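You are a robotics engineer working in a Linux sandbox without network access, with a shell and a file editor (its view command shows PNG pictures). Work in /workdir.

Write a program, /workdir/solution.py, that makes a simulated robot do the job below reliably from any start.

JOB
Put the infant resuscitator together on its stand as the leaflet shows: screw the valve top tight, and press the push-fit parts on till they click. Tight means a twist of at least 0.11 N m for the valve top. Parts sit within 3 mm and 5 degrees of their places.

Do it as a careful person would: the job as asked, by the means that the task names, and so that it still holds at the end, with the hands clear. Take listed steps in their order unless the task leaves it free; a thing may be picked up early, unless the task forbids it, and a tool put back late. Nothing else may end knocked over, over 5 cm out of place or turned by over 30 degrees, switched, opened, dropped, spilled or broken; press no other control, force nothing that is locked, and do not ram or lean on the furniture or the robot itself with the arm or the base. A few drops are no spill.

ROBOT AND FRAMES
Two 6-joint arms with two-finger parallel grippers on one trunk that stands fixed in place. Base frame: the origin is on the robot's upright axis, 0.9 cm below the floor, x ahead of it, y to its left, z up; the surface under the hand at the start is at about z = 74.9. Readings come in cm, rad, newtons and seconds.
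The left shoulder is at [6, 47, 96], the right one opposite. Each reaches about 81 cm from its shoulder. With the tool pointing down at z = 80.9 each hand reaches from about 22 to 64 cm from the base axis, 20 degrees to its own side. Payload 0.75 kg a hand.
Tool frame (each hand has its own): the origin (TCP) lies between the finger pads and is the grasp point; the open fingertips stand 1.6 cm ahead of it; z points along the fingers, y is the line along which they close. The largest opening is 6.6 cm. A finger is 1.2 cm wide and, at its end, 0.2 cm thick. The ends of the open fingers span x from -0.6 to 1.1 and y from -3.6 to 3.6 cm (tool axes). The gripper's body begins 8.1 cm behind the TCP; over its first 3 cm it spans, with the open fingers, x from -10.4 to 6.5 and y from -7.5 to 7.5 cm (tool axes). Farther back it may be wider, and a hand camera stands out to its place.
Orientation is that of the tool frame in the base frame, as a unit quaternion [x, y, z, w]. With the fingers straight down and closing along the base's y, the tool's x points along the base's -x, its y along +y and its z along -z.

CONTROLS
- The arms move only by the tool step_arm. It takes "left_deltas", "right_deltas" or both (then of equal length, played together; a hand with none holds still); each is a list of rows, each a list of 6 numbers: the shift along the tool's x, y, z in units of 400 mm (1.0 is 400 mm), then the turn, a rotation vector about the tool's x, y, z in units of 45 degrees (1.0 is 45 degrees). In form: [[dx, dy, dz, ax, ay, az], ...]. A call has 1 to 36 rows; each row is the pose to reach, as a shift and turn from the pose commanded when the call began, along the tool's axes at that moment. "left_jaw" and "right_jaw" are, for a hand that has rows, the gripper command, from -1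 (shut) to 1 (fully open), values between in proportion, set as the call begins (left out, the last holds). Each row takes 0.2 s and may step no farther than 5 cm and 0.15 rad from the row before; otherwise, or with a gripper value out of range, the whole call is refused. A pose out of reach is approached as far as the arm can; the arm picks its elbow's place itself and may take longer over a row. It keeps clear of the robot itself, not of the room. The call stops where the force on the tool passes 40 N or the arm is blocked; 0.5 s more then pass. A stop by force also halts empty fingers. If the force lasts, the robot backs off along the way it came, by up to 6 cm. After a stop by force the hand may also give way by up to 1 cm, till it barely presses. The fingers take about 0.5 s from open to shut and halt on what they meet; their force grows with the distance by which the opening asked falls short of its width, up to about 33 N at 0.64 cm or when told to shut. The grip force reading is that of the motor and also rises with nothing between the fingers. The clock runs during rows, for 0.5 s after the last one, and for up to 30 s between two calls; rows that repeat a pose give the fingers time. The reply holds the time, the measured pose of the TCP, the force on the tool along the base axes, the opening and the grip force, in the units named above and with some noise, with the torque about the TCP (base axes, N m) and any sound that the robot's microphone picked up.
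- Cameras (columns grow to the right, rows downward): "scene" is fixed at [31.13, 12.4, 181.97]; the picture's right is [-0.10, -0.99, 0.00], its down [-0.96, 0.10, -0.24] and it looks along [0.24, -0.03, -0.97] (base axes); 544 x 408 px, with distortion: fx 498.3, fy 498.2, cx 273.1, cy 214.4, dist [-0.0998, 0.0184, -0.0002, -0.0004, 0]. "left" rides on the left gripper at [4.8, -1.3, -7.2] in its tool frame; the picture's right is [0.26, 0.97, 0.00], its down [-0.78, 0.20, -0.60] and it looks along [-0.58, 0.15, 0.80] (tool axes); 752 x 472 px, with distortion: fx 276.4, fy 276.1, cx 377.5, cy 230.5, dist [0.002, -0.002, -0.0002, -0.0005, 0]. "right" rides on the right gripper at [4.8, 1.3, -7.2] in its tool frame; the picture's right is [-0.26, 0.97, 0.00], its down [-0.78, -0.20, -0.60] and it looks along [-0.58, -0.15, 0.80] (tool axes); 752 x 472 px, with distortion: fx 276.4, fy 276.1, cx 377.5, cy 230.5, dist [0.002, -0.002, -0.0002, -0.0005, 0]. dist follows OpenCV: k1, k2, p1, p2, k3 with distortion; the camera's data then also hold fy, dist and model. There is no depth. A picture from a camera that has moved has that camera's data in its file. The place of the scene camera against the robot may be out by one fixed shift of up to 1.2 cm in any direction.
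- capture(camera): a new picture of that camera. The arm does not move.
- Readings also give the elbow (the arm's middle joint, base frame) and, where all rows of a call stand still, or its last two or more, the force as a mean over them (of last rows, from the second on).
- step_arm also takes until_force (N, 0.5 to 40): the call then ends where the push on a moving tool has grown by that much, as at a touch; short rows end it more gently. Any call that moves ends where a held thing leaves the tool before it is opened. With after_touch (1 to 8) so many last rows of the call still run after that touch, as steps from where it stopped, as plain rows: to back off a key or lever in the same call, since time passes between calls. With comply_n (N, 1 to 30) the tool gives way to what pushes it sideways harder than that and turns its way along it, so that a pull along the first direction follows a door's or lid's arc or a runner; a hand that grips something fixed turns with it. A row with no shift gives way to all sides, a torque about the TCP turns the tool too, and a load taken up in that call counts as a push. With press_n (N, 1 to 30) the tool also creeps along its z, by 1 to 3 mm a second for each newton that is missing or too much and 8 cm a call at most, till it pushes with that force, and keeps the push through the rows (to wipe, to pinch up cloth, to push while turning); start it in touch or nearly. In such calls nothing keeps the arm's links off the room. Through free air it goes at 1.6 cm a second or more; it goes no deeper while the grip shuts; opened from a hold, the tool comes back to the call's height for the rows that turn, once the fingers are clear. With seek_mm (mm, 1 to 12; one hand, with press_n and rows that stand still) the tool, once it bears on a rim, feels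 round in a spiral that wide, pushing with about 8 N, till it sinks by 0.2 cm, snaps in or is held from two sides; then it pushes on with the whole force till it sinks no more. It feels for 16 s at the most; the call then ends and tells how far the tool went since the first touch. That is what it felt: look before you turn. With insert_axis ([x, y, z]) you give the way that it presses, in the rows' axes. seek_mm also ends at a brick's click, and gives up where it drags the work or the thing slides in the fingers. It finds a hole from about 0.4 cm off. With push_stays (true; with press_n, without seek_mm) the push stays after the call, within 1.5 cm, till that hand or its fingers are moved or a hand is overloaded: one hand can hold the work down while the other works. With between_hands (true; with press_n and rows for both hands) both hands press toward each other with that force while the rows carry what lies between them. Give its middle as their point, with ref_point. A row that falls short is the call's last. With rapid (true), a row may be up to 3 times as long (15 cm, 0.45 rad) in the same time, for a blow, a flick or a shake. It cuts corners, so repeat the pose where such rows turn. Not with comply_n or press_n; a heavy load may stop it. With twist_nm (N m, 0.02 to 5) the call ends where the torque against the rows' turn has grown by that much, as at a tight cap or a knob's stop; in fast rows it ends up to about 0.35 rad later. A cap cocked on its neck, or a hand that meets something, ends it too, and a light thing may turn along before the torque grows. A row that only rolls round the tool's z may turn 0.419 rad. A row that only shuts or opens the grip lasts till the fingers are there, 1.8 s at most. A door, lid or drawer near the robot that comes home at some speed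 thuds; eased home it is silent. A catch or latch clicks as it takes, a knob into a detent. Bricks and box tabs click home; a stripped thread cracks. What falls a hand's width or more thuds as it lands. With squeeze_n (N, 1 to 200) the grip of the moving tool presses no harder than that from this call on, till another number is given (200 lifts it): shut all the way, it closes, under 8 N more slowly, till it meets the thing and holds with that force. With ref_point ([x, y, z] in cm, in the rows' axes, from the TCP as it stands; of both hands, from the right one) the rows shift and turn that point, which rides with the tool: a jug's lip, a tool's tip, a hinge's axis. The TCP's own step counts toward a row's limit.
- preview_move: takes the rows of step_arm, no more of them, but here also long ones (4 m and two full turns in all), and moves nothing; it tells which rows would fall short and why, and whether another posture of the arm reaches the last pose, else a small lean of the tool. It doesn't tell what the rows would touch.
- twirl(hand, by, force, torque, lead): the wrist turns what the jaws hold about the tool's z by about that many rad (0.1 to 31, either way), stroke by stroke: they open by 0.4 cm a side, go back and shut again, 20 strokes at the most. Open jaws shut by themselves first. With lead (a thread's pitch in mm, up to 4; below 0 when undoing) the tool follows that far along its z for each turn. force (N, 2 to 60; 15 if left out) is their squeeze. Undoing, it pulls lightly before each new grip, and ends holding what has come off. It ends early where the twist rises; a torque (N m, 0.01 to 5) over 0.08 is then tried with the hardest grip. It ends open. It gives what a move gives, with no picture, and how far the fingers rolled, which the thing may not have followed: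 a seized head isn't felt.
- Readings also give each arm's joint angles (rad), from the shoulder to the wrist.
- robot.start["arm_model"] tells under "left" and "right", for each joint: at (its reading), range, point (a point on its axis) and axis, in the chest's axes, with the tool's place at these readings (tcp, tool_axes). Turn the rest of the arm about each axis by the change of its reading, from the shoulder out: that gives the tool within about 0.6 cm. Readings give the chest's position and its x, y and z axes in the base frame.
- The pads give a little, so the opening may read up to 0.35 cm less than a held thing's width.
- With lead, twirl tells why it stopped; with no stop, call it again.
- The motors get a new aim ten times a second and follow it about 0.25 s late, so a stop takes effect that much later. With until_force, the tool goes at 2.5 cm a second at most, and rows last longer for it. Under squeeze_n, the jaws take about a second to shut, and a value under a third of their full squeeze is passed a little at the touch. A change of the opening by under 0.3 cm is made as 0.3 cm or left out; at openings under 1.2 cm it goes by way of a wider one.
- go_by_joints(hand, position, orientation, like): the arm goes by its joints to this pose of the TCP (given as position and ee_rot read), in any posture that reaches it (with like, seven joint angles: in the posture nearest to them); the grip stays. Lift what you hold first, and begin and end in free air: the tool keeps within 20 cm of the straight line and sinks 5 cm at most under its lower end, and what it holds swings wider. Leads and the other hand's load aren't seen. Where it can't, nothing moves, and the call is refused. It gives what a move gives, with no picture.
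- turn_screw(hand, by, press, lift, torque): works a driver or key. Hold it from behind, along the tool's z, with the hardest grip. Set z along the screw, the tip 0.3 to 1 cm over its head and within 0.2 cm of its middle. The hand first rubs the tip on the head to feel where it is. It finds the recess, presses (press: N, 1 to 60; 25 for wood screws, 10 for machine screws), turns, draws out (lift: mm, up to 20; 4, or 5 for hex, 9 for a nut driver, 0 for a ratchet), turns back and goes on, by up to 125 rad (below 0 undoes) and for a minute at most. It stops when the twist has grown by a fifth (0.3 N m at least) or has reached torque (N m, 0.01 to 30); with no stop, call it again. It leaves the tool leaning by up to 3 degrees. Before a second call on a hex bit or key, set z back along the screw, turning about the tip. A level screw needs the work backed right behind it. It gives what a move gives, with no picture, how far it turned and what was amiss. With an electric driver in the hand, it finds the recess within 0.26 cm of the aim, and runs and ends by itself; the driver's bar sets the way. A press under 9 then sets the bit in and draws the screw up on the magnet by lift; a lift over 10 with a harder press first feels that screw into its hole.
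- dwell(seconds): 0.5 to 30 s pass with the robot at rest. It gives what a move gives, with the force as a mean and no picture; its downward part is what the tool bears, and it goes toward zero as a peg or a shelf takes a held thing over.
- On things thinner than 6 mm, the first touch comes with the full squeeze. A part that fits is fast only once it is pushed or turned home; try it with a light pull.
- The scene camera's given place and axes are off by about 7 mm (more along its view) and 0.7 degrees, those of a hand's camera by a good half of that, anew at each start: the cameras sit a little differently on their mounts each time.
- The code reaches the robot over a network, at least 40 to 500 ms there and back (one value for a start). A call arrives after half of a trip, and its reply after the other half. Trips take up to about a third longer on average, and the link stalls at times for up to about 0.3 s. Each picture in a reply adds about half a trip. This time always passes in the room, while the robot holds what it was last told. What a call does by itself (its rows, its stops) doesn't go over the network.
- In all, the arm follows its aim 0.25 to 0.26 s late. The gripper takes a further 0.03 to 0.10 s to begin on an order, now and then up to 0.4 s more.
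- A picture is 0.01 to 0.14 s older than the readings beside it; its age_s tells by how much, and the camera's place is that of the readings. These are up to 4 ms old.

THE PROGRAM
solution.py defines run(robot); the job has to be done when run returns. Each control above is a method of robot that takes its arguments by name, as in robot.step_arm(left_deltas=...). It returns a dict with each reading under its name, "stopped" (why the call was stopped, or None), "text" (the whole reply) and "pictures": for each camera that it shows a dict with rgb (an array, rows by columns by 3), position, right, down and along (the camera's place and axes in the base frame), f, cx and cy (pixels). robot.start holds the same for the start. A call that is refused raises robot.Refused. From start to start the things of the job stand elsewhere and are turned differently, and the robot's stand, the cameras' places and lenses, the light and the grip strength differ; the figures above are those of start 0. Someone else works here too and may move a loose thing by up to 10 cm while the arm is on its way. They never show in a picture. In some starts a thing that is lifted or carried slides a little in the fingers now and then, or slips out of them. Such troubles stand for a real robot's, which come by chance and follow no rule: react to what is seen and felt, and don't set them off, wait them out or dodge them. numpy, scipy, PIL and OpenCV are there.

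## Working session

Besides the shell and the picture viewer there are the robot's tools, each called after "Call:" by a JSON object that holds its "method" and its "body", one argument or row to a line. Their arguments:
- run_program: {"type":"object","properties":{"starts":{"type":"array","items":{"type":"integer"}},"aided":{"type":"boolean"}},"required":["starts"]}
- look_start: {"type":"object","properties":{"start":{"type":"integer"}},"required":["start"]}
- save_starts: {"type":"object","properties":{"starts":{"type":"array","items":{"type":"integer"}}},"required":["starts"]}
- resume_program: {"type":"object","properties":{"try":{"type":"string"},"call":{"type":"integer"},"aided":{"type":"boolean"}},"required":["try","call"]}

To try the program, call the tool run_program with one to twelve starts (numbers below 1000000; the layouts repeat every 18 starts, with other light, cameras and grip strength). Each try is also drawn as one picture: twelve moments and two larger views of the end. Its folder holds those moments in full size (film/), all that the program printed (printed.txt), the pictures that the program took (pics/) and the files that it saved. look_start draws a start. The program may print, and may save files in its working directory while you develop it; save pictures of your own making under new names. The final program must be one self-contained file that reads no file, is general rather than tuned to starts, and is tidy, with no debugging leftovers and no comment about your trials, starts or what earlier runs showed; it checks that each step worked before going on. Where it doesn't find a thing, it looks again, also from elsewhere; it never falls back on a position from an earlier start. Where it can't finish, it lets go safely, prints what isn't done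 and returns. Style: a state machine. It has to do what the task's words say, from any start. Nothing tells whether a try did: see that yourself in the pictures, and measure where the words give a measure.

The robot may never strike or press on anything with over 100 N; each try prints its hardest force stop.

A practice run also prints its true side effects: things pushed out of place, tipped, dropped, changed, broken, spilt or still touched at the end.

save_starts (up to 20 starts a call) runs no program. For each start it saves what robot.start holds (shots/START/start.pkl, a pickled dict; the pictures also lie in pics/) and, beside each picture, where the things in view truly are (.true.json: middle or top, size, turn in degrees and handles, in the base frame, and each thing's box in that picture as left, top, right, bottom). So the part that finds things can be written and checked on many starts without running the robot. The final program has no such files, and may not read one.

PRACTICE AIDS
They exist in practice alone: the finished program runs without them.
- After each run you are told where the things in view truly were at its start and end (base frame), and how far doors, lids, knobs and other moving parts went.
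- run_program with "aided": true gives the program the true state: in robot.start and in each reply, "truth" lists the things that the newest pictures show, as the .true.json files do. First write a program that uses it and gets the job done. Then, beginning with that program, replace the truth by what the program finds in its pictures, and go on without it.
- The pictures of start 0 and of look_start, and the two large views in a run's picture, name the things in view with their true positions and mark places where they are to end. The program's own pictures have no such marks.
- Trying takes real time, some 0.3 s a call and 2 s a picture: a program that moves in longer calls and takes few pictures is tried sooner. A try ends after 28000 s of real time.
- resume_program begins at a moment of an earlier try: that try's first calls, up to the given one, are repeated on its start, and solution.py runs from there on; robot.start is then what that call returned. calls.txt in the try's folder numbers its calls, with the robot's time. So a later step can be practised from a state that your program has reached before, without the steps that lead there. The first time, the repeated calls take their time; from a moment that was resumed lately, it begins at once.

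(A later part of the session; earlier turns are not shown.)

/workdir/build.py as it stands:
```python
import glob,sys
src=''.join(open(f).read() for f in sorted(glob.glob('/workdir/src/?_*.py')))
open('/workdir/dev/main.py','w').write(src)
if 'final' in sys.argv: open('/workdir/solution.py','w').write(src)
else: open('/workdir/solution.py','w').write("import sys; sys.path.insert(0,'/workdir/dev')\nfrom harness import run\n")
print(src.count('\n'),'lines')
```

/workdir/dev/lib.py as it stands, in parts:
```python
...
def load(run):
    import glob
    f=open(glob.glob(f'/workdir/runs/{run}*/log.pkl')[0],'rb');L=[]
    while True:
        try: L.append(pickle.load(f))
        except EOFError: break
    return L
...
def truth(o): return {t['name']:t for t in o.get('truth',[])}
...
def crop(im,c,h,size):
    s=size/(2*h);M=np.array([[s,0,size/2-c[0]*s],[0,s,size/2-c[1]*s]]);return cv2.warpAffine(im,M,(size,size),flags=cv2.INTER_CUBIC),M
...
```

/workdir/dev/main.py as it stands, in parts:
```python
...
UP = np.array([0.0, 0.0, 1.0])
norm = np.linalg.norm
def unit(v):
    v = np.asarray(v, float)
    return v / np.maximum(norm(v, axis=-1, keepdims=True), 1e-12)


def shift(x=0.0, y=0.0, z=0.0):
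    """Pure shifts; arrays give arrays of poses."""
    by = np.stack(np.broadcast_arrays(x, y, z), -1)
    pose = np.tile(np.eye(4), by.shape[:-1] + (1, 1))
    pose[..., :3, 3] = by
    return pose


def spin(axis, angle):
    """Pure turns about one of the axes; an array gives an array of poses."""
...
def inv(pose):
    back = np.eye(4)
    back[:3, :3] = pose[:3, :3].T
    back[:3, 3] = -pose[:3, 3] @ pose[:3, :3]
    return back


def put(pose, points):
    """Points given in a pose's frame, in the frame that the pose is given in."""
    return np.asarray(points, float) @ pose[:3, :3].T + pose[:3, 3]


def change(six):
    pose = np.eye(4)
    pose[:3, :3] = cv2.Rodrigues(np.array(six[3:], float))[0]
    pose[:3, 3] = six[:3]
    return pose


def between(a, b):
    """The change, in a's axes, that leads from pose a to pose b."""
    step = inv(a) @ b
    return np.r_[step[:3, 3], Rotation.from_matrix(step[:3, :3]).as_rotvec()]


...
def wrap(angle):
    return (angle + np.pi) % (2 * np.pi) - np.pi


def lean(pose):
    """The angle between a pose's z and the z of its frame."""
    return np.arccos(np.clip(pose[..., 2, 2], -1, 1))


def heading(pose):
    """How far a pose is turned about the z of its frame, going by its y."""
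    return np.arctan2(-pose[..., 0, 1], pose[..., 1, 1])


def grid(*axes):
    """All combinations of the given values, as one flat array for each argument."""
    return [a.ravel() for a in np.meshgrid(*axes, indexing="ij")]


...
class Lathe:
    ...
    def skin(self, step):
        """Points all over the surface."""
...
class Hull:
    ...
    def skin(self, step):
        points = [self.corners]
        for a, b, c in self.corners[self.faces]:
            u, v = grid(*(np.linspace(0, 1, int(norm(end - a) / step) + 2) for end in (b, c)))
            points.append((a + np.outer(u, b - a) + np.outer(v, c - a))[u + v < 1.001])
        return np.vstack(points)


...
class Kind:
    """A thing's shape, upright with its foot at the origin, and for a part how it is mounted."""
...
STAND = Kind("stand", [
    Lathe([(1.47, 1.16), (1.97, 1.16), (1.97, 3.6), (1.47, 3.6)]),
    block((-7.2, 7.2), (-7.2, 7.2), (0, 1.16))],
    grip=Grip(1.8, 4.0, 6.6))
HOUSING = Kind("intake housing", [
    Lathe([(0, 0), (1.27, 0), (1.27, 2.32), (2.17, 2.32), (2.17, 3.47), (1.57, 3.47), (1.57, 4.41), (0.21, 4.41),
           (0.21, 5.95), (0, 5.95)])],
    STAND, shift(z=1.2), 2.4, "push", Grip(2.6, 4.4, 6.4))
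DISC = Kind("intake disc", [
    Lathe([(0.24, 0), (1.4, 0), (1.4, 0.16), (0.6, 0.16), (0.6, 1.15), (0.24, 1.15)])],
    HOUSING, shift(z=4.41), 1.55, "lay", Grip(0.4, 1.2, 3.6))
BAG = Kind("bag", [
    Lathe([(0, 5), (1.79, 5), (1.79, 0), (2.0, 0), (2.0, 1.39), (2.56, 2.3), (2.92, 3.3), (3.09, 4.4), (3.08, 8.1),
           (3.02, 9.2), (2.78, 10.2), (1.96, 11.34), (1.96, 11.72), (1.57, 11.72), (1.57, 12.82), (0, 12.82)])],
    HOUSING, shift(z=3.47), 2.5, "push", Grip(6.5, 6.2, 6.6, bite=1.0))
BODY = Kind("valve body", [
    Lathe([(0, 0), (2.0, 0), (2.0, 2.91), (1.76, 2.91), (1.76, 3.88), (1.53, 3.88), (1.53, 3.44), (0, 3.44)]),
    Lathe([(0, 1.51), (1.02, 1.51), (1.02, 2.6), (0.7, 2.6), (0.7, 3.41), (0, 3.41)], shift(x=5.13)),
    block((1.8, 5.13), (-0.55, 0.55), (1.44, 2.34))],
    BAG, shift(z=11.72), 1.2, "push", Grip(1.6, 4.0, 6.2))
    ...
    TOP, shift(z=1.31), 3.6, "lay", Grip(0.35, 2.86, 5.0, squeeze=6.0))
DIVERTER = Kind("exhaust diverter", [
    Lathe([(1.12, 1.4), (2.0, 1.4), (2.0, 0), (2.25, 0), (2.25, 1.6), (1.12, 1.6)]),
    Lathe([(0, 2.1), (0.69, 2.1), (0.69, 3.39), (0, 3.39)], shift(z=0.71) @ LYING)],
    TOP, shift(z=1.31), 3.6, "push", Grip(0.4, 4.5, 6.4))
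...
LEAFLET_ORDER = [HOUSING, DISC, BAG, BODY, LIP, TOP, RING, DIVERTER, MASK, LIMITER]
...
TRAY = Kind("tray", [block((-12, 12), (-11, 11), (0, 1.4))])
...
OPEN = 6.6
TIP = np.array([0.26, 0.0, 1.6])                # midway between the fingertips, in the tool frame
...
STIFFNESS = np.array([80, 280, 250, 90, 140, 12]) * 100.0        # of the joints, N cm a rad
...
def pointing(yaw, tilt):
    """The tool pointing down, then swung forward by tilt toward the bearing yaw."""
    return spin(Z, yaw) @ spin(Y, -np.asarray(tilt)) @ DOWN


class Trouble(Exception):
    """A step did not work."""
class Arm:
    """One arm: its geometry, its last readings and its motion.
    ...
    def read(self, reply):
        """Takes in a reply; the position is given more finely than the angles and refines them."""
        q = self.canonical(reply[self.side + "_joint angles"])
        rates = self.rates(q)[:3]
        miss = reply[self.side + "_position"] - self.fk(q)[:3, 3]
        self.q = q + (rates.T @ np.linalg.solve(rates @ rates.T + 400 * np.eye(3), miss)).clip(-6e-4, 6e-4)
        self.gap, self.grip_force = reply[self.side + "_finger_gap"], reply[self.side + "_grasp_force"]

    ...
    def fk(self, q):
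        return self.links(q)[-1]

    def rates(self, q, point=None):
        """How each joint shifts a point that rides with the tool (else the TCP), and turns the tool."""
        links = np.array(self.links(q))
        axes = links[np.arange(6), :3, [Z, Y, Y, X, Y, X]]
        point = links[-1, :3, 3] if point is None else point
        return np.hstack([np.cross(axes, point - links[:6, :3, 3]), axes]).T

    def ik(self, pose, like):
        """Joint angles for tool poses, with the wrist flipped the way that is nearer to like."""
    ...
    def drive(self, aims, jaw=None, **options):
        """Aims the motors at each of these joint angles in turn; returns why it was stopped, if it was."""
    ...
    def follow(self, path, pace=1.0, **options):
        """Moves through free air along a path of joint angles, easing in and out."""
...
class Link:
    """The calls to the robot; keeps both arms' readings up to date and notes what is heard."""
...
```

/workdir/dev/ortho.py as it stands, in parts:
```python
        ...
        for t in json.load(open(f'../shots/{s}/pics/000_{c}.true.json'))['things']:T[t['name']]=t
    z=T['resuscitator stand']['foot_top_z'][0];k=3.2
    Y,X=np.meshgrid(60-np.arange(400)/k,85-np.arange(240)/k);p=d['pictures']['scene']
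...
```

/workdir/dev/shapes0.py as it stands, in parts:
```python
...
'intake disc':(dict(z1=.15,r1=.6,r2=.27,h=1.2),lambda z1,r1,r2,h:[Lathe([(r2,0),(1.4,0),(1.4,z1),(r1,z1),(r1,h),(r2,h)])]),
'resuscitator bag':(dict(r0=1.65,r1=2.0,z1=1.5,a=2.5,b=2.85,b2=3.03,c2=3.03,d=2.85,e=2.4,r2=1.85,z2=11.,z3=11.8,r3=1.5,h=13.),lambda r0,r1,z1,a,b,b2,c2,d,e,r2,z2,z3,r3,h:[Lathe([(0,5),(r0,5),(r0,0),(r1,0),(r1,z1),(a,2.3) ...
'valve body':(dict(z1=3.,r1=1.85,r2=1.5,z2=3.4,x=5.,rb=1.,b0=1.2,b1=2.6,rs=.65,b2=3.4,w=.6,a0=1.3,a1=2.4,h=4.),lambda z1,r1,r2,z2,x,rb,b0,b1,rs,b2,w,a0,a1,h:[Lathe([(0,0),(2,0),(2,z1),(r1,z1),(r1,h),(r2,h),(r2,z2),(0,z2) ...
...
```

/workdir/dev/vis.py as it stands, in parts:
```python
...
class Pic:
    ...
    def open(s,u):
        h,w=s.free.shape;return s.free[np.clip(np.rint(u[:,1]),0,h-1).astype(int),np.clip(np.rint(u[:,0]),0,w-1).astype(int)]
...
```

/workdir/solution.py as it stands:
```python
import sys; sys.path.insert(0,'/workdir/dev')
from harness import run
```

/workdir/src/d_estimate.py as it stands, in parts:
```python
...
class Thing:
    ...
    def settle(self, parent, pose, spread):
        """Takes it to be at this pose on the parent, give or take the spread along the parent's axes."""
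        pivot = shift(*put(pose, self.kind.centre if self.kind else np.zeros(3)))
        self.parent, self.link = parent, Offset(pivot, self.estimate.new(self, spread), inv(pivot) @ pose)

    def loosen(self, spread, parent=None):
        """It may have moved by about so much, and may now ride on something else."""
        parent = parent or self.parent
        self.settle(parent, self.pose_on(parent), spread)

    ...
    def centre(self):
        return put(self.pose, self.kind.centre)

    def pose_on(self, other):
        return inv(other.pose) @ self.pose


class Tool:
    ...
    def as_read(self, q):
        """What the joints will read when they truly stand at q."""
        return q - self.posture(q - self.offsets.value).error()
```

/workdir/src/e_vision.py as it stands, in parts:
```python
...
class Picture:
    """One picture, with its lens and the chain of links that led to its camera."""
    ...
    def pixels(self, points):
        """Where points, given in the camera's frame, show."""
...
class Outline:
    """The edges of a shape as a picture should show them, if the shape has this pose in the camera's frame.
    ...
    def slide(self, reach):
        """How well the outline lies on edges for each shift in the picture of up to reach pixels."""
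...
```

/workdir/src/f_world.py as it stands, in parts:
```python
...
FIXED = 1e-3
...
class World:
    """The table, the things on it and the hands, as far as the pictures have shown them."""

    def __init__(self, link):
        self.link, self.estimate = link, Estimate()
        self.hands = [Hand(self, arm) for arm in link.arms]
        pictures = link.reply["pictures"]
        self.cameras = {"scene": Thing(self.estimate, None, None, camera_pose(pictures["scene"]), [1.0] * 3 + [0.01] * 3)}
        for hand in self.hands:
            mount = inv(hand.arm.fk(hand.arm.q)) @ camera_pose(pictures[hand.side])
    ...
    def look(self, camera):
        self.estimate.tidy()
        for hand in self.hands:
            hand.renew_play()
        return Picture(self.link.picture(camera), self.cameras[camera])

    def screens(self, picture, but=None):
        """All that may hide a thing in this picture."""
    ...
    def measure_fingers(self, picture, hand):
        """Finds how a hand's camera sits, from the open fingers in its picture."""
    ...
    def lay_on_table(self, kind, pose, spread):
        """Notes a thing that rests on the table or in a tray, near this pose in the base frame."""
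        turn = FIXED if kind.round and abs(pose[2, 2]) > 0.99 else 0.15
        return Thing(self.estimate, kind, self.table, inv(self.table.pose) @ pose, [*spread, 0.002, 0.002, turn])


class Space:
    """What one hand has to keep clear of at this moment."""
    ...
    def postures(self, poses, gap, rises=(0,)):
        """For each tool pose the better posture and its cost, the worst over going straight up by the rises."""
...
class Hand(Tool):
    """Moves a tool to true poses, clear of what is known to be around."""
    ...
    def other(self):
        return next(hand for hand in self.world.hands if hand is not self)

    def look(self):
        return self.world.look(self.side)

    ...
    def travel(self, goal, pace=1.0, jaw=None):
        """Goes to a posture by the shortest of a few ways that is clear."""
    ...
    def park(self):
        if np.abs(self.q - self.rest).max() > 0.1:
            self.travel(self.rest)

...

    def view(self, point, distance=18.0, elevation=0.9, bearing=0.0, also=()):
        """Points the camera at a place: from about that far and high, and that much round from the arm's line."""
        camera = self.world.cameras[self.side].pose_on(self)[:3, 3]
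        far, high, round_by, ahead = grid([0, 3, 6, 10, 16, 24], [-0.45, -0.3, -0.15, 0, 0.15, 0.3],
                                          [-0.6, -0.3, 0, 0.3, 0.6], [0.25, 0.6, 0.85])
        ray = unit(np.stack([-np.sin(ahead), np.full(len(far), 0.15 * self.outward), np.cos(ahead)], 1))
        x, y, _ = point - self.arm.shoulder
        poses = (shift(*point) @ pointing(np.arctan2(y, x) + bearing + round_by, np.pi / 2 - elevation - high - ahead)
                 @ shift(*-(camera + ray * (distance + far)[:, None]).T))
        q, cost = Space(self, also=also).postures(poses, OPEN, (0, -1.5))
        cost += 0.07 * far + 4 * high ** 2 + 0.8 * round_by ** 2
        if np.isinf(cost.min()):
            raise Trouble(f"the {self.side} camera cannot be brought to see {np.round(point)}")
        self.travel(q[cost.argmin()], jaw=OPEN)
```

```bash
cd /workdir/src && cat > h_job.py <<'E'


# ---------------------------------------------------------------------------------------------
# The job
# ---------------------------------------------------------------------------------------------

YAWS = np.radians(np.arange(0, 360, 10))
TILTS = np.radians(np.arange(-120, 121, 5))


def hold(grip, yaw, tilt):
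    """The tool's pose in a part's frame when it holds the part."""
    corner = 0.0 if grip.bite else 0.5 * np.abs(np.sin(tilt))
    return shift(z=grip.height + corner) @ pointing(yaw, tilt) @ shift(*grip.bite * UP - TIP)


class Job:
    """A state machine: each state is a method that does one step, checks it and returns the next state."""

    def __init__(self, robot):
        self.link = Link(robot)
        self.world = World(self.link)
        self.things, self.hands = self.world.things, self.world.hands
        self.to_do = list(LEAFLET_ORDER)
        self.hand = None
        self.pulls = 0

    def run(self, state=None):
        state = state or self.survey
        while state:
            state = self.step(state)

    def step(self, state):
        return state()

    @property
    def kind(self):
        return self.to_do[0]

    @property
    def part(self):
        return self.things[self.kind]

    @property
    def tower(self):
        return [self.things[kind] for kind in [STAND] + LEAFLET_ORDER if kind not in self.to_do]

    def look_at(self, hand, things):
        picture = hand.look()
        return [self.world.measure(picture, thing) for thing in things]

    def survey(self):
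        for hand in self.hands:
            self.world.measure_fingers(Picture(self.link.reply["pictures"][hand.side], self.world.cameras[hand.side]), hand)
        for hand in self.hands:
            hand.arm.follow([hand.rest])
        self.find_all()
        return self.calibrate

    def calibrate(self):
        stand = self.things[STAND]
        for hand in self.hands:
            for distance, elevation, bearing in ((30, 0.9, 0), (24, 0.7, 0.7), (22, 0.7, -0.7), (18, 1.3, 0)):
                hand.view(stand.centre, distance, elevation, bearing)
                eye = hand.pose[:3, 3]
                self.look_at(hand, [t for t in self.things.values() if t is stand or norm(t.centre - eye) < 25])
            hand.park()
        return self.choose_spot

    def choose_spot(self):
        stand = self.things[STAND]
        here = stand.centre[:2]
        spots = np.vstack([here, np.stack(grid(np.arange(38, 62), np.arange(-20, 21)), 1)])
        left, right = (norm(spots - hand.arm.shoulder[:2], axis=1) for hand in self.hands)
        cost = (left - 59).clip(0) ** 2 + (right - 54).clip(0) ** 2 + 0.3 * norm(spots - here, axis=1)
        others = [thing for thing in [*self.things.values(), *self.world.furniture] if thing is not stand]
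        others = cKDTree(np.vstack([put(thing.pose, thing.kind.skin)[:, :2] for thing in others]))
        plate = put(stand.pose, STAND.skin[(np.abs(STAND.skin).max(1) > 7) & (STAND.skin[:, 2] < 0.1)])[:, :2] - here
        room = min(others.query(plate + here)[0].min() - 0.1, 1.5)
        for i in cost.argsort():
            if others.query(plate + np.linspace(here, spots[i], 12)[:, None], distance_upper_bound=2)[0].min() > room:
                break
        if cost[0] - cost[i] < 12 or self.pulls >= 3:
            return self.approach
        self.spot = spots[i]
        return self.pull_stand

    def pull_stand(self):
        self.pulls += 1
        stand = self.things[STAND]
        way = np.r_[self.spot - stand.centre[:2], 0]
        yaw, tilt = grid(YAWS, TILTS[(TILTS > -0.01) & (TILTS < 0.9)])
        holds = hold(STAND.grip, yaw, tilt)
        plans = []
        for hand in self.hands:
            q, cost = Space(hand).postures(stand.pose @ holds, OPEN, (0, 4))
            cost += Space(hand, [stand]).postures(shift(*way) @ stand.pose @ holds, OPEN, (0, 4))[1]
            twist = abs(np.cross(stand.centre - hand.arm.shoulder, unit(way))[2])
            plans.append((cost.min() + twist / 60, hand, holds[cost.argmin()], q[cost.argmin()]))
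        cost, hand, held, q = min(plans, key=lambda plan: plan[0])
        if np.isinf(cost):
            raise Trouble("the stand is out of reach")
        hand.other.park()
        hand.travel(hand.arm.ik(shift(z=4) @ stand.pose @ held, q), jaw=OPEN)
        self.look_at(hand, [stand])
        hand.line(stand.pose @ held)
        self.look_at(hand, [stand])
        hand.arm.set_jaw(0)
        start = hand.pose
        force = 8 * UP + 8 * unit(way)
        aims = [hand.bearing(start, force * share) for share in (0.3, 0.6, 1)]
        aims += [hand.bearing(shift(*way * share) @ start, force) for share in np.linspace(0, 1, int(norm(way) / 0.7) + 2)]
        hand.arm.drive(aims + aims[-1:])
        hand.relax()
        hand.arm.set_jaw(OPEN)
        stand.settle(self.world.table, inv(self.world.table.pose) @ shift(*(put(hand.pose, TIP) - put(start, TIP))[:2]) @ stand.pose,
                     [0.7, 0.7, 0.02, 0.002, 0.002, 0.2])
        hand.line(shift(z=5) @ hand.pose)
        self.look_at(hand, [stand])
        hand.view(stand.centre, 20, 1.0)
        self.look_at(hand, [stand])
        hand.park()
        return self.choose_spot

    def seats(self):
        """The poses that the part may end in, one for each turn about the tower's axis that the leaflet allows."""
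        base = self.things[self.kind.on].pose @ self.kind.seat
        if self.kind is BODY:
            yaws = heading(self.things[STAND].pose) + np.arange(4) * np.pi / 2
            x, y, _ = self.hands[1].arm.shoulder - base[:3, 3]
            yaws = yaws[np.abs(wrap(yaws - np.arctan2(y, x))) < 0.9]
        elif self.kind is DIVERTER:
            yaws = heading(self.things[BODY].pose) + np.array([np.pi])
        else:
            yaws = YAWS
        return base @ spin(Z, yaws - heading(base))

    def plan_hold(self, hand):
        kind, grip = self.kind, self.kind.grip
        yaw, tilt = grid(YAWS, TILTS)
        holds = hold(grip, yaw, tilt)
        picks = self.part.pose @ holds
        fair = (np.abs(picks[:, 2, 1]) < 0.05) & (lean(picks) < 0.95)
        holds, tilt = holds[fair], tilt[fair]
        q, cost = Space(hand, [self.part] if kind.round else []).postures(picks[fair], grip.opening, (0, 2, 5))
        space, rises = Space(hand, [self.part]), (0, kind.entry + 1.5)
        if kind.round:
            for each in np.unique(tilt[np.isfinite(cost)]):
                cost[tilt == each] += space.postures(self.seats() @ hold(grip, 0, each), grip.opening, rises)[1].min()
        else:
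            cost += np.min([space.postures(seat @ holds, grip.opening, rises)[1] for seat in self.seats()], 0)
        cost += 0.5 * np.sin(tilt) ** 2
        return cost.min(), holds[cost.argmin()], q[cost.argmin()]

    def approach(self):
        self.hand = hand = self.hands[int(self.part.centre[1] < self.things[STAND].centre[1])]
        hand.other.park()
        self.part.loosen([0.5, 0.5, 0.05, 0.002, 0.002, FIXED if self.kind.round and lean(self.part.pose) < 0.1 else 0.1])
        hand.view(self.part.centre, 16 + self.kind.size, 1.0)
        self.look_at(hand, [self.part])
        return self.pick

    def pick(self):
        hand, part, grip = self.hand, self.part, self.kind.grip
        cost, held, q = self.plan_hold(hand)
        if np.isinf(cost):
            raise Trouble(f"no way to hold the {self.kind.name}")
        hand.travel(hand.arm.ik(shift(z=5) @ part.pose @ held, q), jaw=grip.opening)
        self.look_at(hand, [part])
        hand.line(shift(z=2) @ part.pose @ held)
        self.look_at(hand, [part])
        hand.line(part.pose @ held, 0.15)
        hand.correct(part.pose @ held)
        self.look_at(hand, [part])
        hand.arm.set_jaw(0, min(grip.squeeze, 6))
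        hand.arm.set_jaw(0, grip.squeeze)
        pose = part.pose_on(hand)
        part.settle(hand, shift(y=-put(pose, grip.height * UP)[1]) @ pose, [0.15, 0.05, 0.15, 0.04, 0.08, 0.04])
        hand.line(shift(z=5) @ hand.pose)
        self.look_at(hand, [part])
        return self.carry

    def goal(self, rise):
        """The tool's pose that puts the held part so far above its seat."""
        return shift(z=rise) @ self.things[self.kind.on].pose @ self.seat @ inv(self.part.pose_on(self.hand))

    def carry(self):
        hand, kind, part = self.hand, self.kind, self.part
        seats = self.seats()
        q, cost = Space(hand, [part]).postures(seats @ inv(part.pose_on(hand)), kind.grip.width + 1, (0, kind.entry + 1.5))
        if np.isinf(cost.min()):
            raise Trouble(f"no way to mount the {kind.name} as it is held")
        self.seat, low = inv(self.things[kind.on].pose) @ seats[cost.argmin()], q[cost.argmin()]
        high = hand.arm.ik(self.goal(kind.entry + 1.5), low)
        hand.travel(high)
        joint = put(seats[0], kind.entry * UP)
        hand.other.view(joint, 15, 0.4, also=[(low, OPEN), (high, OPEN)])
        part.loosen([0.1, 0.03, 0.1, 0.02, 0.05, 0.02])
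        return self.align

    def watch(self):
        for hand in (self.hand.other, self.hand):
            self.look_at(hand, self.tower[-4:] + [self.part])

    def align(self):
        self.watch()
        for rise in (0.8, 0.3):
            self.hand.line(self.goal(self.kind.entry + rise), 0.1)
            self.hand.correct(self.goal(self.kind.entry + rise))
            self.watch()
        return self.insert

    def insert(self):
        return None


def run(robot):
    Job(robot).run()
E
python - <<'E'
s=open('/workdir/src/f_world.py').read()
s=s.replace('''    def view(self, point''','''    def correct(self, pose, tolerance=0.05):
        """Takes out what is left of the way to a pose."""
        for _ in range(3):
            if norm(put(self.pose, TIP) - put(pose, TIP)) < tolerance:
                break
            self.line(pose, 0.1)

    def bearing(self, pose, force, point=TIP):
        """Where to aim the motors so that the tool stands at a pose and pushes with a force at a point of it."""
        q = self.arm.ik(pose, self.q)
        return self.as_read(q) + self.arm.lag.mean(0) + force @ self.arm.rates(q, put(pose, point))[:3] / STIFFNESS

    def relax(self):
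        """Stops pushing, without moving."""
        self.arm.drive(np.linspace(self.arm.aim, self.arm.q + self.arm.lag.mean(0), 4)[1:])

    def view(self, point''')
open('/workdir/src/f_world.py','w').write(s)
E
cd /workdir/dev && cat > harness.py <<'E'
"""dev wrapper: records calls, checkpoints states, logs errors against truth. Config in /workdir/dev/cfg.py"""
import main, lib, pickle, os, time, glob, traceback, importlib
from main import *
np.set_printoptions(precision=2,suppress=True,linewidth=220)
NAMES={'stand':'resuscitator stand','bag':'resuscitator bag'}
KINDS={k.name:k for k in vars(main).values() if isinstance(k,Kind)}
Kind.__reduce__=lambda s:(kind_named,(s.name,))
def kind_named(n): return KINDS[n]
Link.__getstate__=lambda s:{k:(v if k!='reply' else {a:b for a,b in v.items() if a!='pictures'}) for k,v in s.__dict__.items() if k!='robot'}
class G: truth={};f=None;rec=None;pic=0;t0=0;job=None;k=0
def log(*a): print(G.rec.n-1,*a,file=G.f,flush=True)
def tcentre(kind,t): return np.array([{'valve body':2,'exhaust diverter':.55}.get(kind.name,0),0,t['size'][2]/2])
def tr(kind): return G.truth.get(NAMES.get(kind.name,kind.name))
def truepose(kind,t):
    R=spin(Z,np.radians(t['yaw'])+{'exhaust diverter':np.pi,'leaflet':np.pi/2}.get(kind.name,0))@spin(Y,np.radians(t['tilt']))
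    return shift(*t['centre'])@R@shift(*-tcentre(kind,t))
def overlay(pic,kind,pose,screens,text,size=240):
    o=Outline(pic,kind,pose,screens,3.);cc=put(pose,kind.centre);c=pic.pixels(cc);h=max(kind.size*pic.f/max(cc[2],3)*1.15,16)
    im,M=lib.crop((255*(pic.rgb/255)**.75).astype(np.uint8),c,h,size)
    for p,w in zip(o.pixels@M[:,:2].T+M[:,2],o.weights): cv2.circle(im,tuple(int(v) for v in np.rint(p*8)),6,(255,0,255) if w>.3 else (255,255,0),-1,cv2.LINE_AA,3)
    if pic.camera.parent: im=im[::-1,::-1].copy()
    im[:14]//=3;cv2.putText(im,text,(2,11),0,.4,(255,255,255),1,cv2.LINE_AA);return im
_pic=Link.picture
def picture(self,camera):
    o=self.robot.capture(camera=camera);G.truth.update(lib.truth(o));G.cam=camera;return o['pictures'][camera]
Link.picture=picture
_measure=World.measure
def measure(self,pic,thing,*a,**k):
    c0=thing.centre;fit=_measure(self,pic,thing,*a,**k);t=tr(thing.kind);P=thing.pose
    if fit.share>0.02:
        log('   see',G.cam,thing.kind.name,'q %.2f sh %.2f d %.0f'%(fit.quality,fit.share,norm(fit.pose[:3,3])),'moved',thing.centre-c0,*(('err',put(P,tcentre(thing.kind,t))-t['centre'],'tilt %.1f/%d'%(np.degrees(lean(P)),t['tilt'])) if t else ('tilt %.1f'%np.degrees(lean(P)),)))
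        G.k+=1;cv2.imwrite('fits/%04d_%04d.jpg'%(G.rec.n-1,G.k),overlay(pic,thing.kind,fit.pose,self.screens(pic,thing),'%d %s %s %.2f'%(G.rec.n-1,G.cam[0],thing.kind.name,fit.quality))[...,::-1])
    return fit
World.measure=measure
_call=Link.call
def call(self,name,**kw):
    o=_call(self,name,**kw)
    x=[l for l in o['text'].split('\n') if not l.startswith(('left_','right_','chest','time','right joints','left joints','stops so'))]
    if x:log('  !!',x)
    return o
Link.call=call
_jaw=Arm.set_jaw
def set_jaw(self,*a,**k):
    _jaw(self,*a,**k);log('   jaw',self.side,a,'gap',self.gap,'force',self.grip_force)
Arm.set_jaw=set_jaw
_line=Hand.line
def line(self,pose,*a,**k):
    r=_line(self,pose,*a,**k);log('   line',self.side,'miss',put(self.pose,TIP)-put(pose,TIP),'q',self.q,'dq',np.round(1000*(self.q-self.arm.ik(pose,self.q)),1),'lean %.0f'%np.degrees(np.pi-lean(pose)));return r
Hand.line=line
_step=Job.step
def step(self,state):
    n=G.rec.n-1;name=state.__name__
    log('STATE',name,self.to_do[0].name if self.to_do else '','t %.0f cpu %.0f'%(self.link.reply['time_s'],time.process_time()-G.t0))
    pickle.dump((self,name,G.truth),open('ck/%04d_%s.pkl'%(n,name),'wb'))
    if G.cfg.stop(self,name): return None
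    return _step(self,state)
Job.step=step
def find_all(self):
    w=self.world;pic=w.look('scene');rng=np.random.default_rng(1);z0=tr(STAND)['foot_top_z'][0]
    w.table.settle(None,shift(z=z0+.3),[FIXED,FIXED,1,5e-4,5e-4,1e-4])
    for k in [STAND]+LEAFLET_ORDER:
        t=tr(k);P=shift(0,0,.3)@truepose(k,t)
        if t['tilt']>45:
            c=shift(*put(P,k.centre));best=[]
            for a in YAWS:
                Q=c@spin(Z,a)@inv(c)@P;best.append((Outline(pic,k,inv(pic.pose)@Q).slide(4).max(),a,Q))
            P=max(best,key=lambda b:b[0])[2] if k is BAG else P
        self.things[k]=w.lay_on_table(k,shift(*rng.normal(0,.3,2))@P,[1,1,.02])
        if k in(STAND,HOUSING,DISC): w.measure(pic,self.things[k])
    for n,t in G.truth.items():
        k=TRAY if 'tray' in n else LEAFLET if 'leaf' in n else None
        if k:w.furniture.append(w.lay_on_table(k,shift(0,0,.3)@truepose(k,t),[.3,.3,.02]))
if not hasattr(Job,'find_all') and not hasattr(main,'Search'): Job.find_all=find_all
def run(robot,resume=None,rec=None):
    import cfg;G.cfg=cfg;G.t0=time.process_time()
    for d in('fits','ck'):os.makedirs(d,exist_ok=True)
    G.f=open('log.txt','w');G.rec=robot=rec or lib.Rec(robot)
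    try:
        if resume or robot.start['time_s']>0:
            r,n,*nm=resume or cfg.RESUME
            job,name,G.truth=pickle.load(open(sorted(glob.glob(f'/workdir/runs/{r}*/ck/{n:04d}_{nm[0] if nm else ""}*.pkl'),key=os.path.getmtime)[0],'rb'));job.link.robot=robot;robot.n=n+1;G.job=job
            job.run(getattr(job,getattr(cfg,'STATE',None) or name))
        else:
            G.truth=lib.truth(robot.start);G.job=job=Job(robot);job.run()
    except Exception:
        log(traceback.format_exc());print(traceback.format_exc()[-600:])
    log('END cpu %.0f'%(time.process_time()-G.t0))
E
cat > cfg.py <<'E'
from harness import *
RESUME=None
def stop(job,name): return False
E
cat > show.py <<'E'
"show.py run first last [step]: sheet of fit overlays"
import sys,glob,cv2,numpy as np
d=glob.glob(f'/workdir/runs/{sys.argv[1]}*')[0] if sys.argv[1]!='r' else '/tmp/replay'
a,b=int(sys.argv[2]),int(sys.argv[3]);F=[f for f in sorted(glob.glob(d+'/fits/*')) if a<=int(f.split('/')[-1][:4])<=b][::int(sys.argv[4]) if len(sys.argv)>4 else 1][:42]
I=[cv2.imread(f) for f in F];n=min(7,len(I))
while len(I)%n:I.append(I[0]*0)
cv2.imwrite('/workdir/view/a.png',np.vstack([np.hstack(I[i:i+n]) for i in range(0,len(I),n)]))
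E
sed -i 's/(lean(picks) < 0.95)/(lean(picks) > np.pi - 0.95)/' ../src/h_job.py
cd /workdir && python build.py && cat > /tmp/dry.py <<'E'
import sys,os;sys.path.insert(0,'/workdir/dev');os.makedirs('/tmp/dry',exist_ok=True);os.chdir('/tmp/dry')
from harness import *
L=lib.load('005');S=L[0][3]
for p in S['pictures'].values():p['rgb']=lib.rgb(p)
class R:
    start=S;Refused=KeyError
    def __init__(s):s.k=Link(s);s.o=dict(S,pictures={})
    def capture(s,camera):return dict(pictures={camera:dict(S['pictures'][camera],rgb=S['pictures'][camera]['rgb']*(camera=='scene'))})
    def step_arm(s,**kw):
        for a in s.k.arms:
            T=a.fk(a.aim);last=T
            for r in kw.get(a.side+'_deltas',[]):
                P=T@change(np.array(r)*np.repeat([40,np.pi/4],3));d=between(last,P);last=P;assert norm(d[:3])<5 and norm(d[3:])<.15,d
                a.aim=a.ik(P,a.aim);a.q=np.clip(a.q,a.aim-a.lag[1],a.aim-a.lag[0])
            s.o[a.side+'_joint angles']=np.insert(a.q*a.mirror,2,0);s.o[a.side+'_position']=a.fk(a.q)[:3,3]
        return dict(s.o)
run(R())
E
python /tmp/dry.py; grep -v see /tmp/dry/log.txt
```

```text
1339 lines
0 STATE survey intake housing t 0 cpu 0
4 STATE calibrate intake housing t 0 cpu 1
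25 STATE choose_spot intake housing t 0 cpu 5
25 STATE pull_stand intake housing t 0 cpu 5
29    line right miss [ 0.  0. -0.] q [ 0.77  0.6   1.68 -0.01  0.68  0.06] dq [ 0.  0.  0. -0. -0.  0.] lean 10
31    jaw right (0,) gap 6.59 force 0.0
34    jaw right (6.6,) gap 6.59 force 0.0
35    line right miss [ 0.  0. -0.] q [ 0.9   0.5   1.65 -0.02  0.8   0.16] dq [ 0.  0.  0. -0. -0.  0.] lean 11
40 STATE choose_spot intake housing t 0 cpu 6
40 STATE approach intake housing t 0 cpu 6
42 STATE pick intake housing t 0 cpu 6
45    line left miss [ 0. -0.  0.] q [-0.3   0.57  1.7  -0.11  0.44  0.21] dq [ 0.  0. -0. -0.  0.  0.] lean 25
47    line left miss [0. 0. 0.] q [-0.3   0.61  1.7  -0.13  0.4   0.22] dq [ 0.  0.  0. -0. -0.  0.] lean 25
49    jaw left (0, 6) gap 6.59 force 0.0
50    jaw left (0, 200.0) gap 6.59 force 0.0
51    line left miss [ 0. -0. -0.] q [-0.3   0.51  1.68 -0.1   0.52  0.19] dq [ 0.  0. -0. -0. -0.  0.] lean 25
52 STATE carry intake housing t 0 cpu 7
56 STATE align intake housing t 0 cpu 8
59    line left miss [ 0. -0.  0.] q [-1.08  0.86  1.04  0.02  0.8  -0.04] dq [ 0.  0. -0. -0.  0.  0.] lean 25
62    line left miss [ 0. -0. -0.] q [-1.08  0.87  1.05  0.02  0.79 -0.04] dq [ 0.  0. -0. -0. -0.  0.] lean 25
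64 STATE insert intake housing t 0 cpu 10
64 END cpu 10
```

Call:
{"method": "run_program", "body": {
  "starts": [17],
  "aided": true
}}

```text
start 17: the program ran to its end; ended at 238 s after 88 calls; force stops 0; side effects: resus intake is still touched; picture: runs/007_start17/film.png
truly, at the start (base frame, cm): resuscitator stand middle [57.4, -11.7, 75.0], turned -92.0 degrees; intake housing middle [46.4, 19.3, 77.0], turned -8.0 degrees; intake disc middle [47.1, 30.8, 74.6], turned 102.0 degrees; lip valve middle [52.9, -44.0, 74.5], turned -44.0 degrees; membrane ring middle [55.8, -33.9, 73.7], turned -116.0 degrees; resuscitator bag middle [58.4, 30.5, 77.1], turned -98.0 degrees; valve body middle [56.8, 17.1, 76.0], turned 93.0 degrees; valve top middle [34.3, -31.1, 76.5], turned -97.0 degrees; exhaust diverter middle [40.3, -24.1, 74.8], turned 81.0 degrees; face mask middle [41.5, -37.4, 76.0], turned -45.0 degrees; pressure limiter middle [39.8, -30.1, 75.0], turned 20.0 degrees; valve parts tray middle [39.8, -31.8, 73.9], turned -97.0 degrees; bag parts tray middle [54.6, 24.0, 73.9], turned -103.0 degrees
truly, at the end (base frame, cm): resuscitator stand middle [49.6, -7.8, 75.0], turned -102.0 degrees; intake housing middle [35.6, -1.8, 80.0], turned -30.0 degrees; intake disc middle [47.1, 30.8, 74.6], turned 102.0 degrees; lip valve middle [52.9, -44.0, 74.5], turned -44.0 degrees; membrane ring middle [55.8, -33.9, 73.7], turned -116.0 degrees; resuscitator bag middle [58.4, 30.5, 77.1], turned -98.0 degrees; valve body middle [56.8, 17.1, 76.0], turned 93.0 degrees; valve top middle [34.3, -31.1, 76.5], turned -97.0 degrees; exhaust diverter middle [40.3, -24.1, 74.8], turned 81.0 degrees; face mask middle [41.5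, -37.4, 76.0], turned -45.0 degrees; pressure limiter middle [39.8, -30.1, 75.0], turned 20.0 degrees; valve parts tray middle [39.8, -31.8, 73.9], turned -97.0 degrees; bag parts tray middle [54.6, 24.0, 73.9], turned -103.0 degrees
```

```bash
cd /workdir && head -5 runs/007*/calls.txt | cut -c1-200; tail -2 runs/007*/calls.txt | cut -c1-200; cut -c1-170 runs/007*/log.txt; python dev/show.py 007 0 100 2
```

```text
1 6.5 s step_arm
2 12.0 s step_arm
3 18.6 s step_arm
4 18.7 s capture
5 25.2 s step_arm
87 238.0 s capture
88 238.4 s capture
0 STATE survey intake housing t 0 cpu 0
4    see scene stand q 0.61 sh 1.00 d 119 moved [ 0.29 -0.01 -0.12] err [0.39 0.24 0.18] tilt 0.0/0
4    see scene intake housing q 0.81 sh 1.00 d 111 moved [-0.22  0.44  0.11] err [-0.12  0.05  0.41] tilt 0.0/0
4    see scene intake disc q 0.68 sh 1.00 d 113 moved [-0.25  0.09 -0.01] err [0.02 0.22 0.29] tilt 0.0/0
4 STATE calibrate intake housing t 19 cpu 1
7    see left stand q 0.79 sh 0.98 d 32 moved [-0.1   0.36 -0.31] err [ 0.48  0.28 -0.03] tilt 0.0/0
9    see left stand q 0.69 sh 0.96 d 29 moved [-0.06  0.12 -0.04] err [ 0.42  0.4  -0.07] tilt 0.0/0
9    see left exhaust diverter q 0.74 sh 0.47 d 30 moved [0.22 0.16 0.13] err [0.23 0.07 0.07] tilt 0.0/0
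11    see left stand q 0.73 sh 0.96 d 26 moved [ 0.05 -0.07 -0.14] err [ 0.35  0.39 -0.09] tilt 0.0/0
13    see left stand q 0.77 sh 1.00 d 35 moved [ 0.01 -0.01  0.01] err [ 0.36  0.38 -0.08] tilt 0.0/0
17    see right stand q 0.85 sh 0.90 d 32 moved [0.08 0.02 0.05] err [ 0.44  0.4  -0.04] tilt 0.0/0
19    see right stand q 0.78 sh 0.97 d 26 moved [0.37 0.29 0.04] err [ 0.81  0.69 -0.  ] tilt 0.0/0
21    see right stand q 0.81 sh 0.94 d 24 moved [-0.03 -0.02  0.08] err [0.78 0.67 0.07] tilt 0.1/0
23    see right stand q 0.77 sh 0.84 d 20 moved [ 0.01  0.01 -0.01] err [0.79 0.68 0.07] tilt 0.1/0
25 STATE choose_spot intake housing t 95 cpu 4
25 STATE pull_stand intake housing t 95 cpu 4
28    see right stand q 0.64 sh 0.88 d 14 moved [-0.05 -0.03  0.04] err [0.75 0.65 0.11] tilt 0.1/0
29    line right miss [0.09 0.12 0.24] q [ 0.59  0.94  1.1   0.06  0.66 -0.12] dq [ 0.4 -1.4 -4.9  1.4  2.6 -5. ] lean 25
30    see right stand q 0.58 sh 0.87 d 11 moved [-0.06 -0.02  0.11] err [0.69 0.63 0.21] tilt 0.1/0
31    jaw right (0,) gap 3.91 force 32.9
33   !! ['stopped in row 7 (right hand): the held thing left the tool; the commanded pose is now the measured one']
35    jaw right (6.6,) gap 6.6 force 0.0
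36    line right miss [-0.23 -0.29 -0.9 ] q [ 0.9   0.66  1.49 -0.15  0.56  0.27] dq [  2.2  11.7   9.  -12.4  -6.6  11.8] lean 25
37    see right stand q 0.13 sh 0.84 d 15 moved [0. 0. 0.] err [-7.06  4.62  0.21] tilt 0.1/0
39    see right stand q 0.13 sh 0.86 d 22 moved [0. 0. 0.] err [-7.06  4.62  0.21] tilt 0.1/0
41 STATE choose_spot intake housing t 136 cpu 5
41 STATE pull_stand intake housing t 136 cpu 5
44    see right stand q 0.11 sh 0.89 d 15 moved [0. 0. 0.] err [-7.06  4.62  0.21] tilt 0.1/0
45    line right miss [-0.05  0.64  0.35] q [ 0.89  0.78  1.39 -0.02  0.6   0.04] dq [ 7.7 -0.9 -7.6  0.4 -7.7 -2.1] lean 20
46    see right stand q 0.11 sh 0.88 d 11 moved [0. 0. 0.] err [-7.06  4.62  0.21] tilt 0.1/0
47    jaw right (0,) gap 0.0 force 25.2
50    jaw right (6.6,) gap 6.6 force 0.2
51    line right miss [-0.13 -0.29 -0.36] q [ 1.01  0.62  1.52 -0.06  0.65  0.14] dq [-0.1  2.4  6.9 -2.9  1.3  0.9] lean 21
52    see right stand q 0.08 sh 0.89 d 15 moved [0. 0. 0.] err [-13.74   6.48   0.21] tilt 0.1/0
54    see right stand q 0.10 sh 0.98 d 24 moved [0. 0. 0.] err [-13.74   6.48   0.21] tilt 0.1/0
56 STATE choose_spot intake housing t 173 cpu 7
56 STATE approach intake housing t 173 cpu 7
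58    see left intake housing q 0.80 sh 1.00 d 22 moved [-0.17  0.09 -0.07] err [-0.1   0.68  0.26] tilt 0.0/0
58 STATE pick intake housing t 180 cpu 7
60    see left intake housing q 0.75 sh 1.00 d 17 moved [-0.01  0.06 -0.06] err [-0.1   0.74  0.21] tilt 0.0/0
61    line left miss [ 0.11 -0.26  0.01] q [-0.58  0.53  1.73 -0.05  0.62  0.12] dq [  0.4   5.1  -9.5 -14.    3.1  11.6] lean 15
62    see left intake housing q 0.74 sh 1.00 d 14 moved [-0.05  0.02 -0.05] err [-0.15  0.76  0.16] tilt 0.1/0
63    line left miss [-0.04 -0.03 -0.  ] q [-0.58  0.56  1.75 -0.04  0.57  0.11] dq [-1.4  0.4 -1.2  1.7  2.6 -2.2] lean 15
64    line left miss [-0.19 -0.19 -0.05] q [-0.58  0.56  1.75 -0.06  0.56  0.14] dq [ -1.2   0.5   1.3 -17.3  -0.1  24.5] lean 15
65    line left miss [ 0.31 -0.17  0.17] q [-0.58  0.57  1.74 -0.04  0.56  0.12] dq [ 0.8  1.8 -9.3 -1.4 -0.4  3.8] lean 15
66    line left miss [ 0.05 -0.09  0.02] q [-0.58  0.57  1.75 -0.03  0.56  0.1 ] dq [-2.6  1.6 -4.3  6.9  2.3 -9.2] lean 15
67    see left intake housing q 0.70 sh 1.00 d 12 moved [-0.04 -0.   -0.08] err [-0.19  0.76  0.08] tilt 0.1/0
68    jaw left (0, 6) gap 4.28 force 8.0
69    jaw left (0, 200.0) gap 4.21 force 31.5
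70    line left miss [-0.14  0.13 -0.68] q [-0.58  0.48  1.73 -0.03  0.7   0.1 ] dq [ 1.2 15.6 -3.4 -1.9  4.7 -0.4] lean 15
71    see left intake housing q 0.71 sh 0.92 d 13 moved [ 0.01 -0.01 -0.03] err [-0.04  0.75  0.17] tilt 0.5/1
71 STATE carry intake housing t 203 cpu 9
74 STATE align intake housing t 220 cpu 9
75    see right stand q 0.25 sh 0.87 d 18 moved [0. 0. 0.] err [-13.74   6.48  -0.02] tilt 0.1/0
75    see right intake housing q 0.78 sh 0.74 d 17 moved [ 0.14 -0.12  0.17] err [0.38 0.53 0.33] tilt 3.6/2
76    see left stand q 0.10 sh 0.40 d 18 moved [0. 0. 0.] err [-13.74   6.48   0.07] tilt 0.1/0
76    see left intake housing q 0.66 sh 0.92 d 12 moved [-0.    0.12 -0.14] err [0.38 0.65 0.2 ] tilt 1.9/2
77    line left miss [-0.42  0.25 -0.83] q [-1.01  0.74  1.3  -0.03  0.85  0.06] dq [-2.  11.1  5.8 -7.   2.9 17.1] lean 15
78    line left miss [ 0.34 -0.05 -0.26] q [-1.01  0.74  1.29 -0.02  0.85  0.05] dq [  3.2  10.8 -11.    4.3  -0.7   6.6] lean 15
79    line left miss [-0.26  0.1  -0.71] q [-1.01  0.74  1.3  -0.03  0.85  0.04] dq [-0.8 10.6  4.  -7.3 -3.8 -7.4] lean 15
80    line left miss [ 0.    0.26 -0.34] q [-1.01  0.73  1.3  -0.01  0.85  0.06] dq [-1.1  2.9  5.6 12.3 -0.8 15.1] lean 15
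81    see right stand q 0.19 sh 0.84 d 19 moved [0. 0. 0.] err [-13.74   6.48   0.06] tilt 0.1/0
81    see right intake housing q 0.72 sh 0.76 d 18 moved [ 0.    0.02 -0.12] err [0.36 0.56 0.19] tilt 1.3/0
82    see left stand q 0.15 sh 0.19 d 17 moved [0. 0. 0.] err [-13.74   6.48   0.05] tilt 0.1/0
82    see left intake housing q 0.67 sh 0.92 d 12 moved [ 0.01  0.02 -0.04] err [0.37 0.59 0.15] tilt 0.9/0
83    line left miss [ 0.08 -0.04 -0.04] q [-1.01  0.74  1.3  -0.03  0.84  0.04] dq [ 1.9  0.5  1.3 -3.9 -5.9 -1.8] lean 15
84    line left miss [ 0.01 -0.   -0.08] q [-1.01  0.74  1.29 -0.02  0.85  0.07] dq [-0.5  3.9 -5.2  1.9  5.2 18.8] lean 15
85    line left miss [-0.23 -0.08 -0.27] q [-1.01  0.74  1.3  -0.03  0.84  0.05] dq [-2.   3.8  2.4 -7.8 -4.3  2.2] lean 15
86    line left miss [0.11 0.21 0.03] q [-1.01  0.74  1.3  -0.02  0.85  0.05] dq [ 3.2 -2.5  3.   1.7  2.8  0.2] lean 15
87    see right stand q 0.17 sh 0.84 d 19 moved [0. 0. 0.] err [-13.74   6.48   0.04] tilt 0.1/0
87    see right intake housing q 0.72 sh 0.76 d 17 moved [ 0.03  0.   -0.03] err [0.4  0.7  0.14] tilt 0.3/0
88    see left stand q 0.15 sh 0.20 d 17 moved [0. 0. 0.] err [-13.74   6.48   0.03] tilt 0.1/0
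88    see left intake housing q 0.68 sh 0.92 d 12 moved [ 0.01  0.02 -0.03] err [0.41 0.72 0.11] tilt 0.1/0
88 STATE insert intake housing t 238 cpu 11
88 END cpu 11
```

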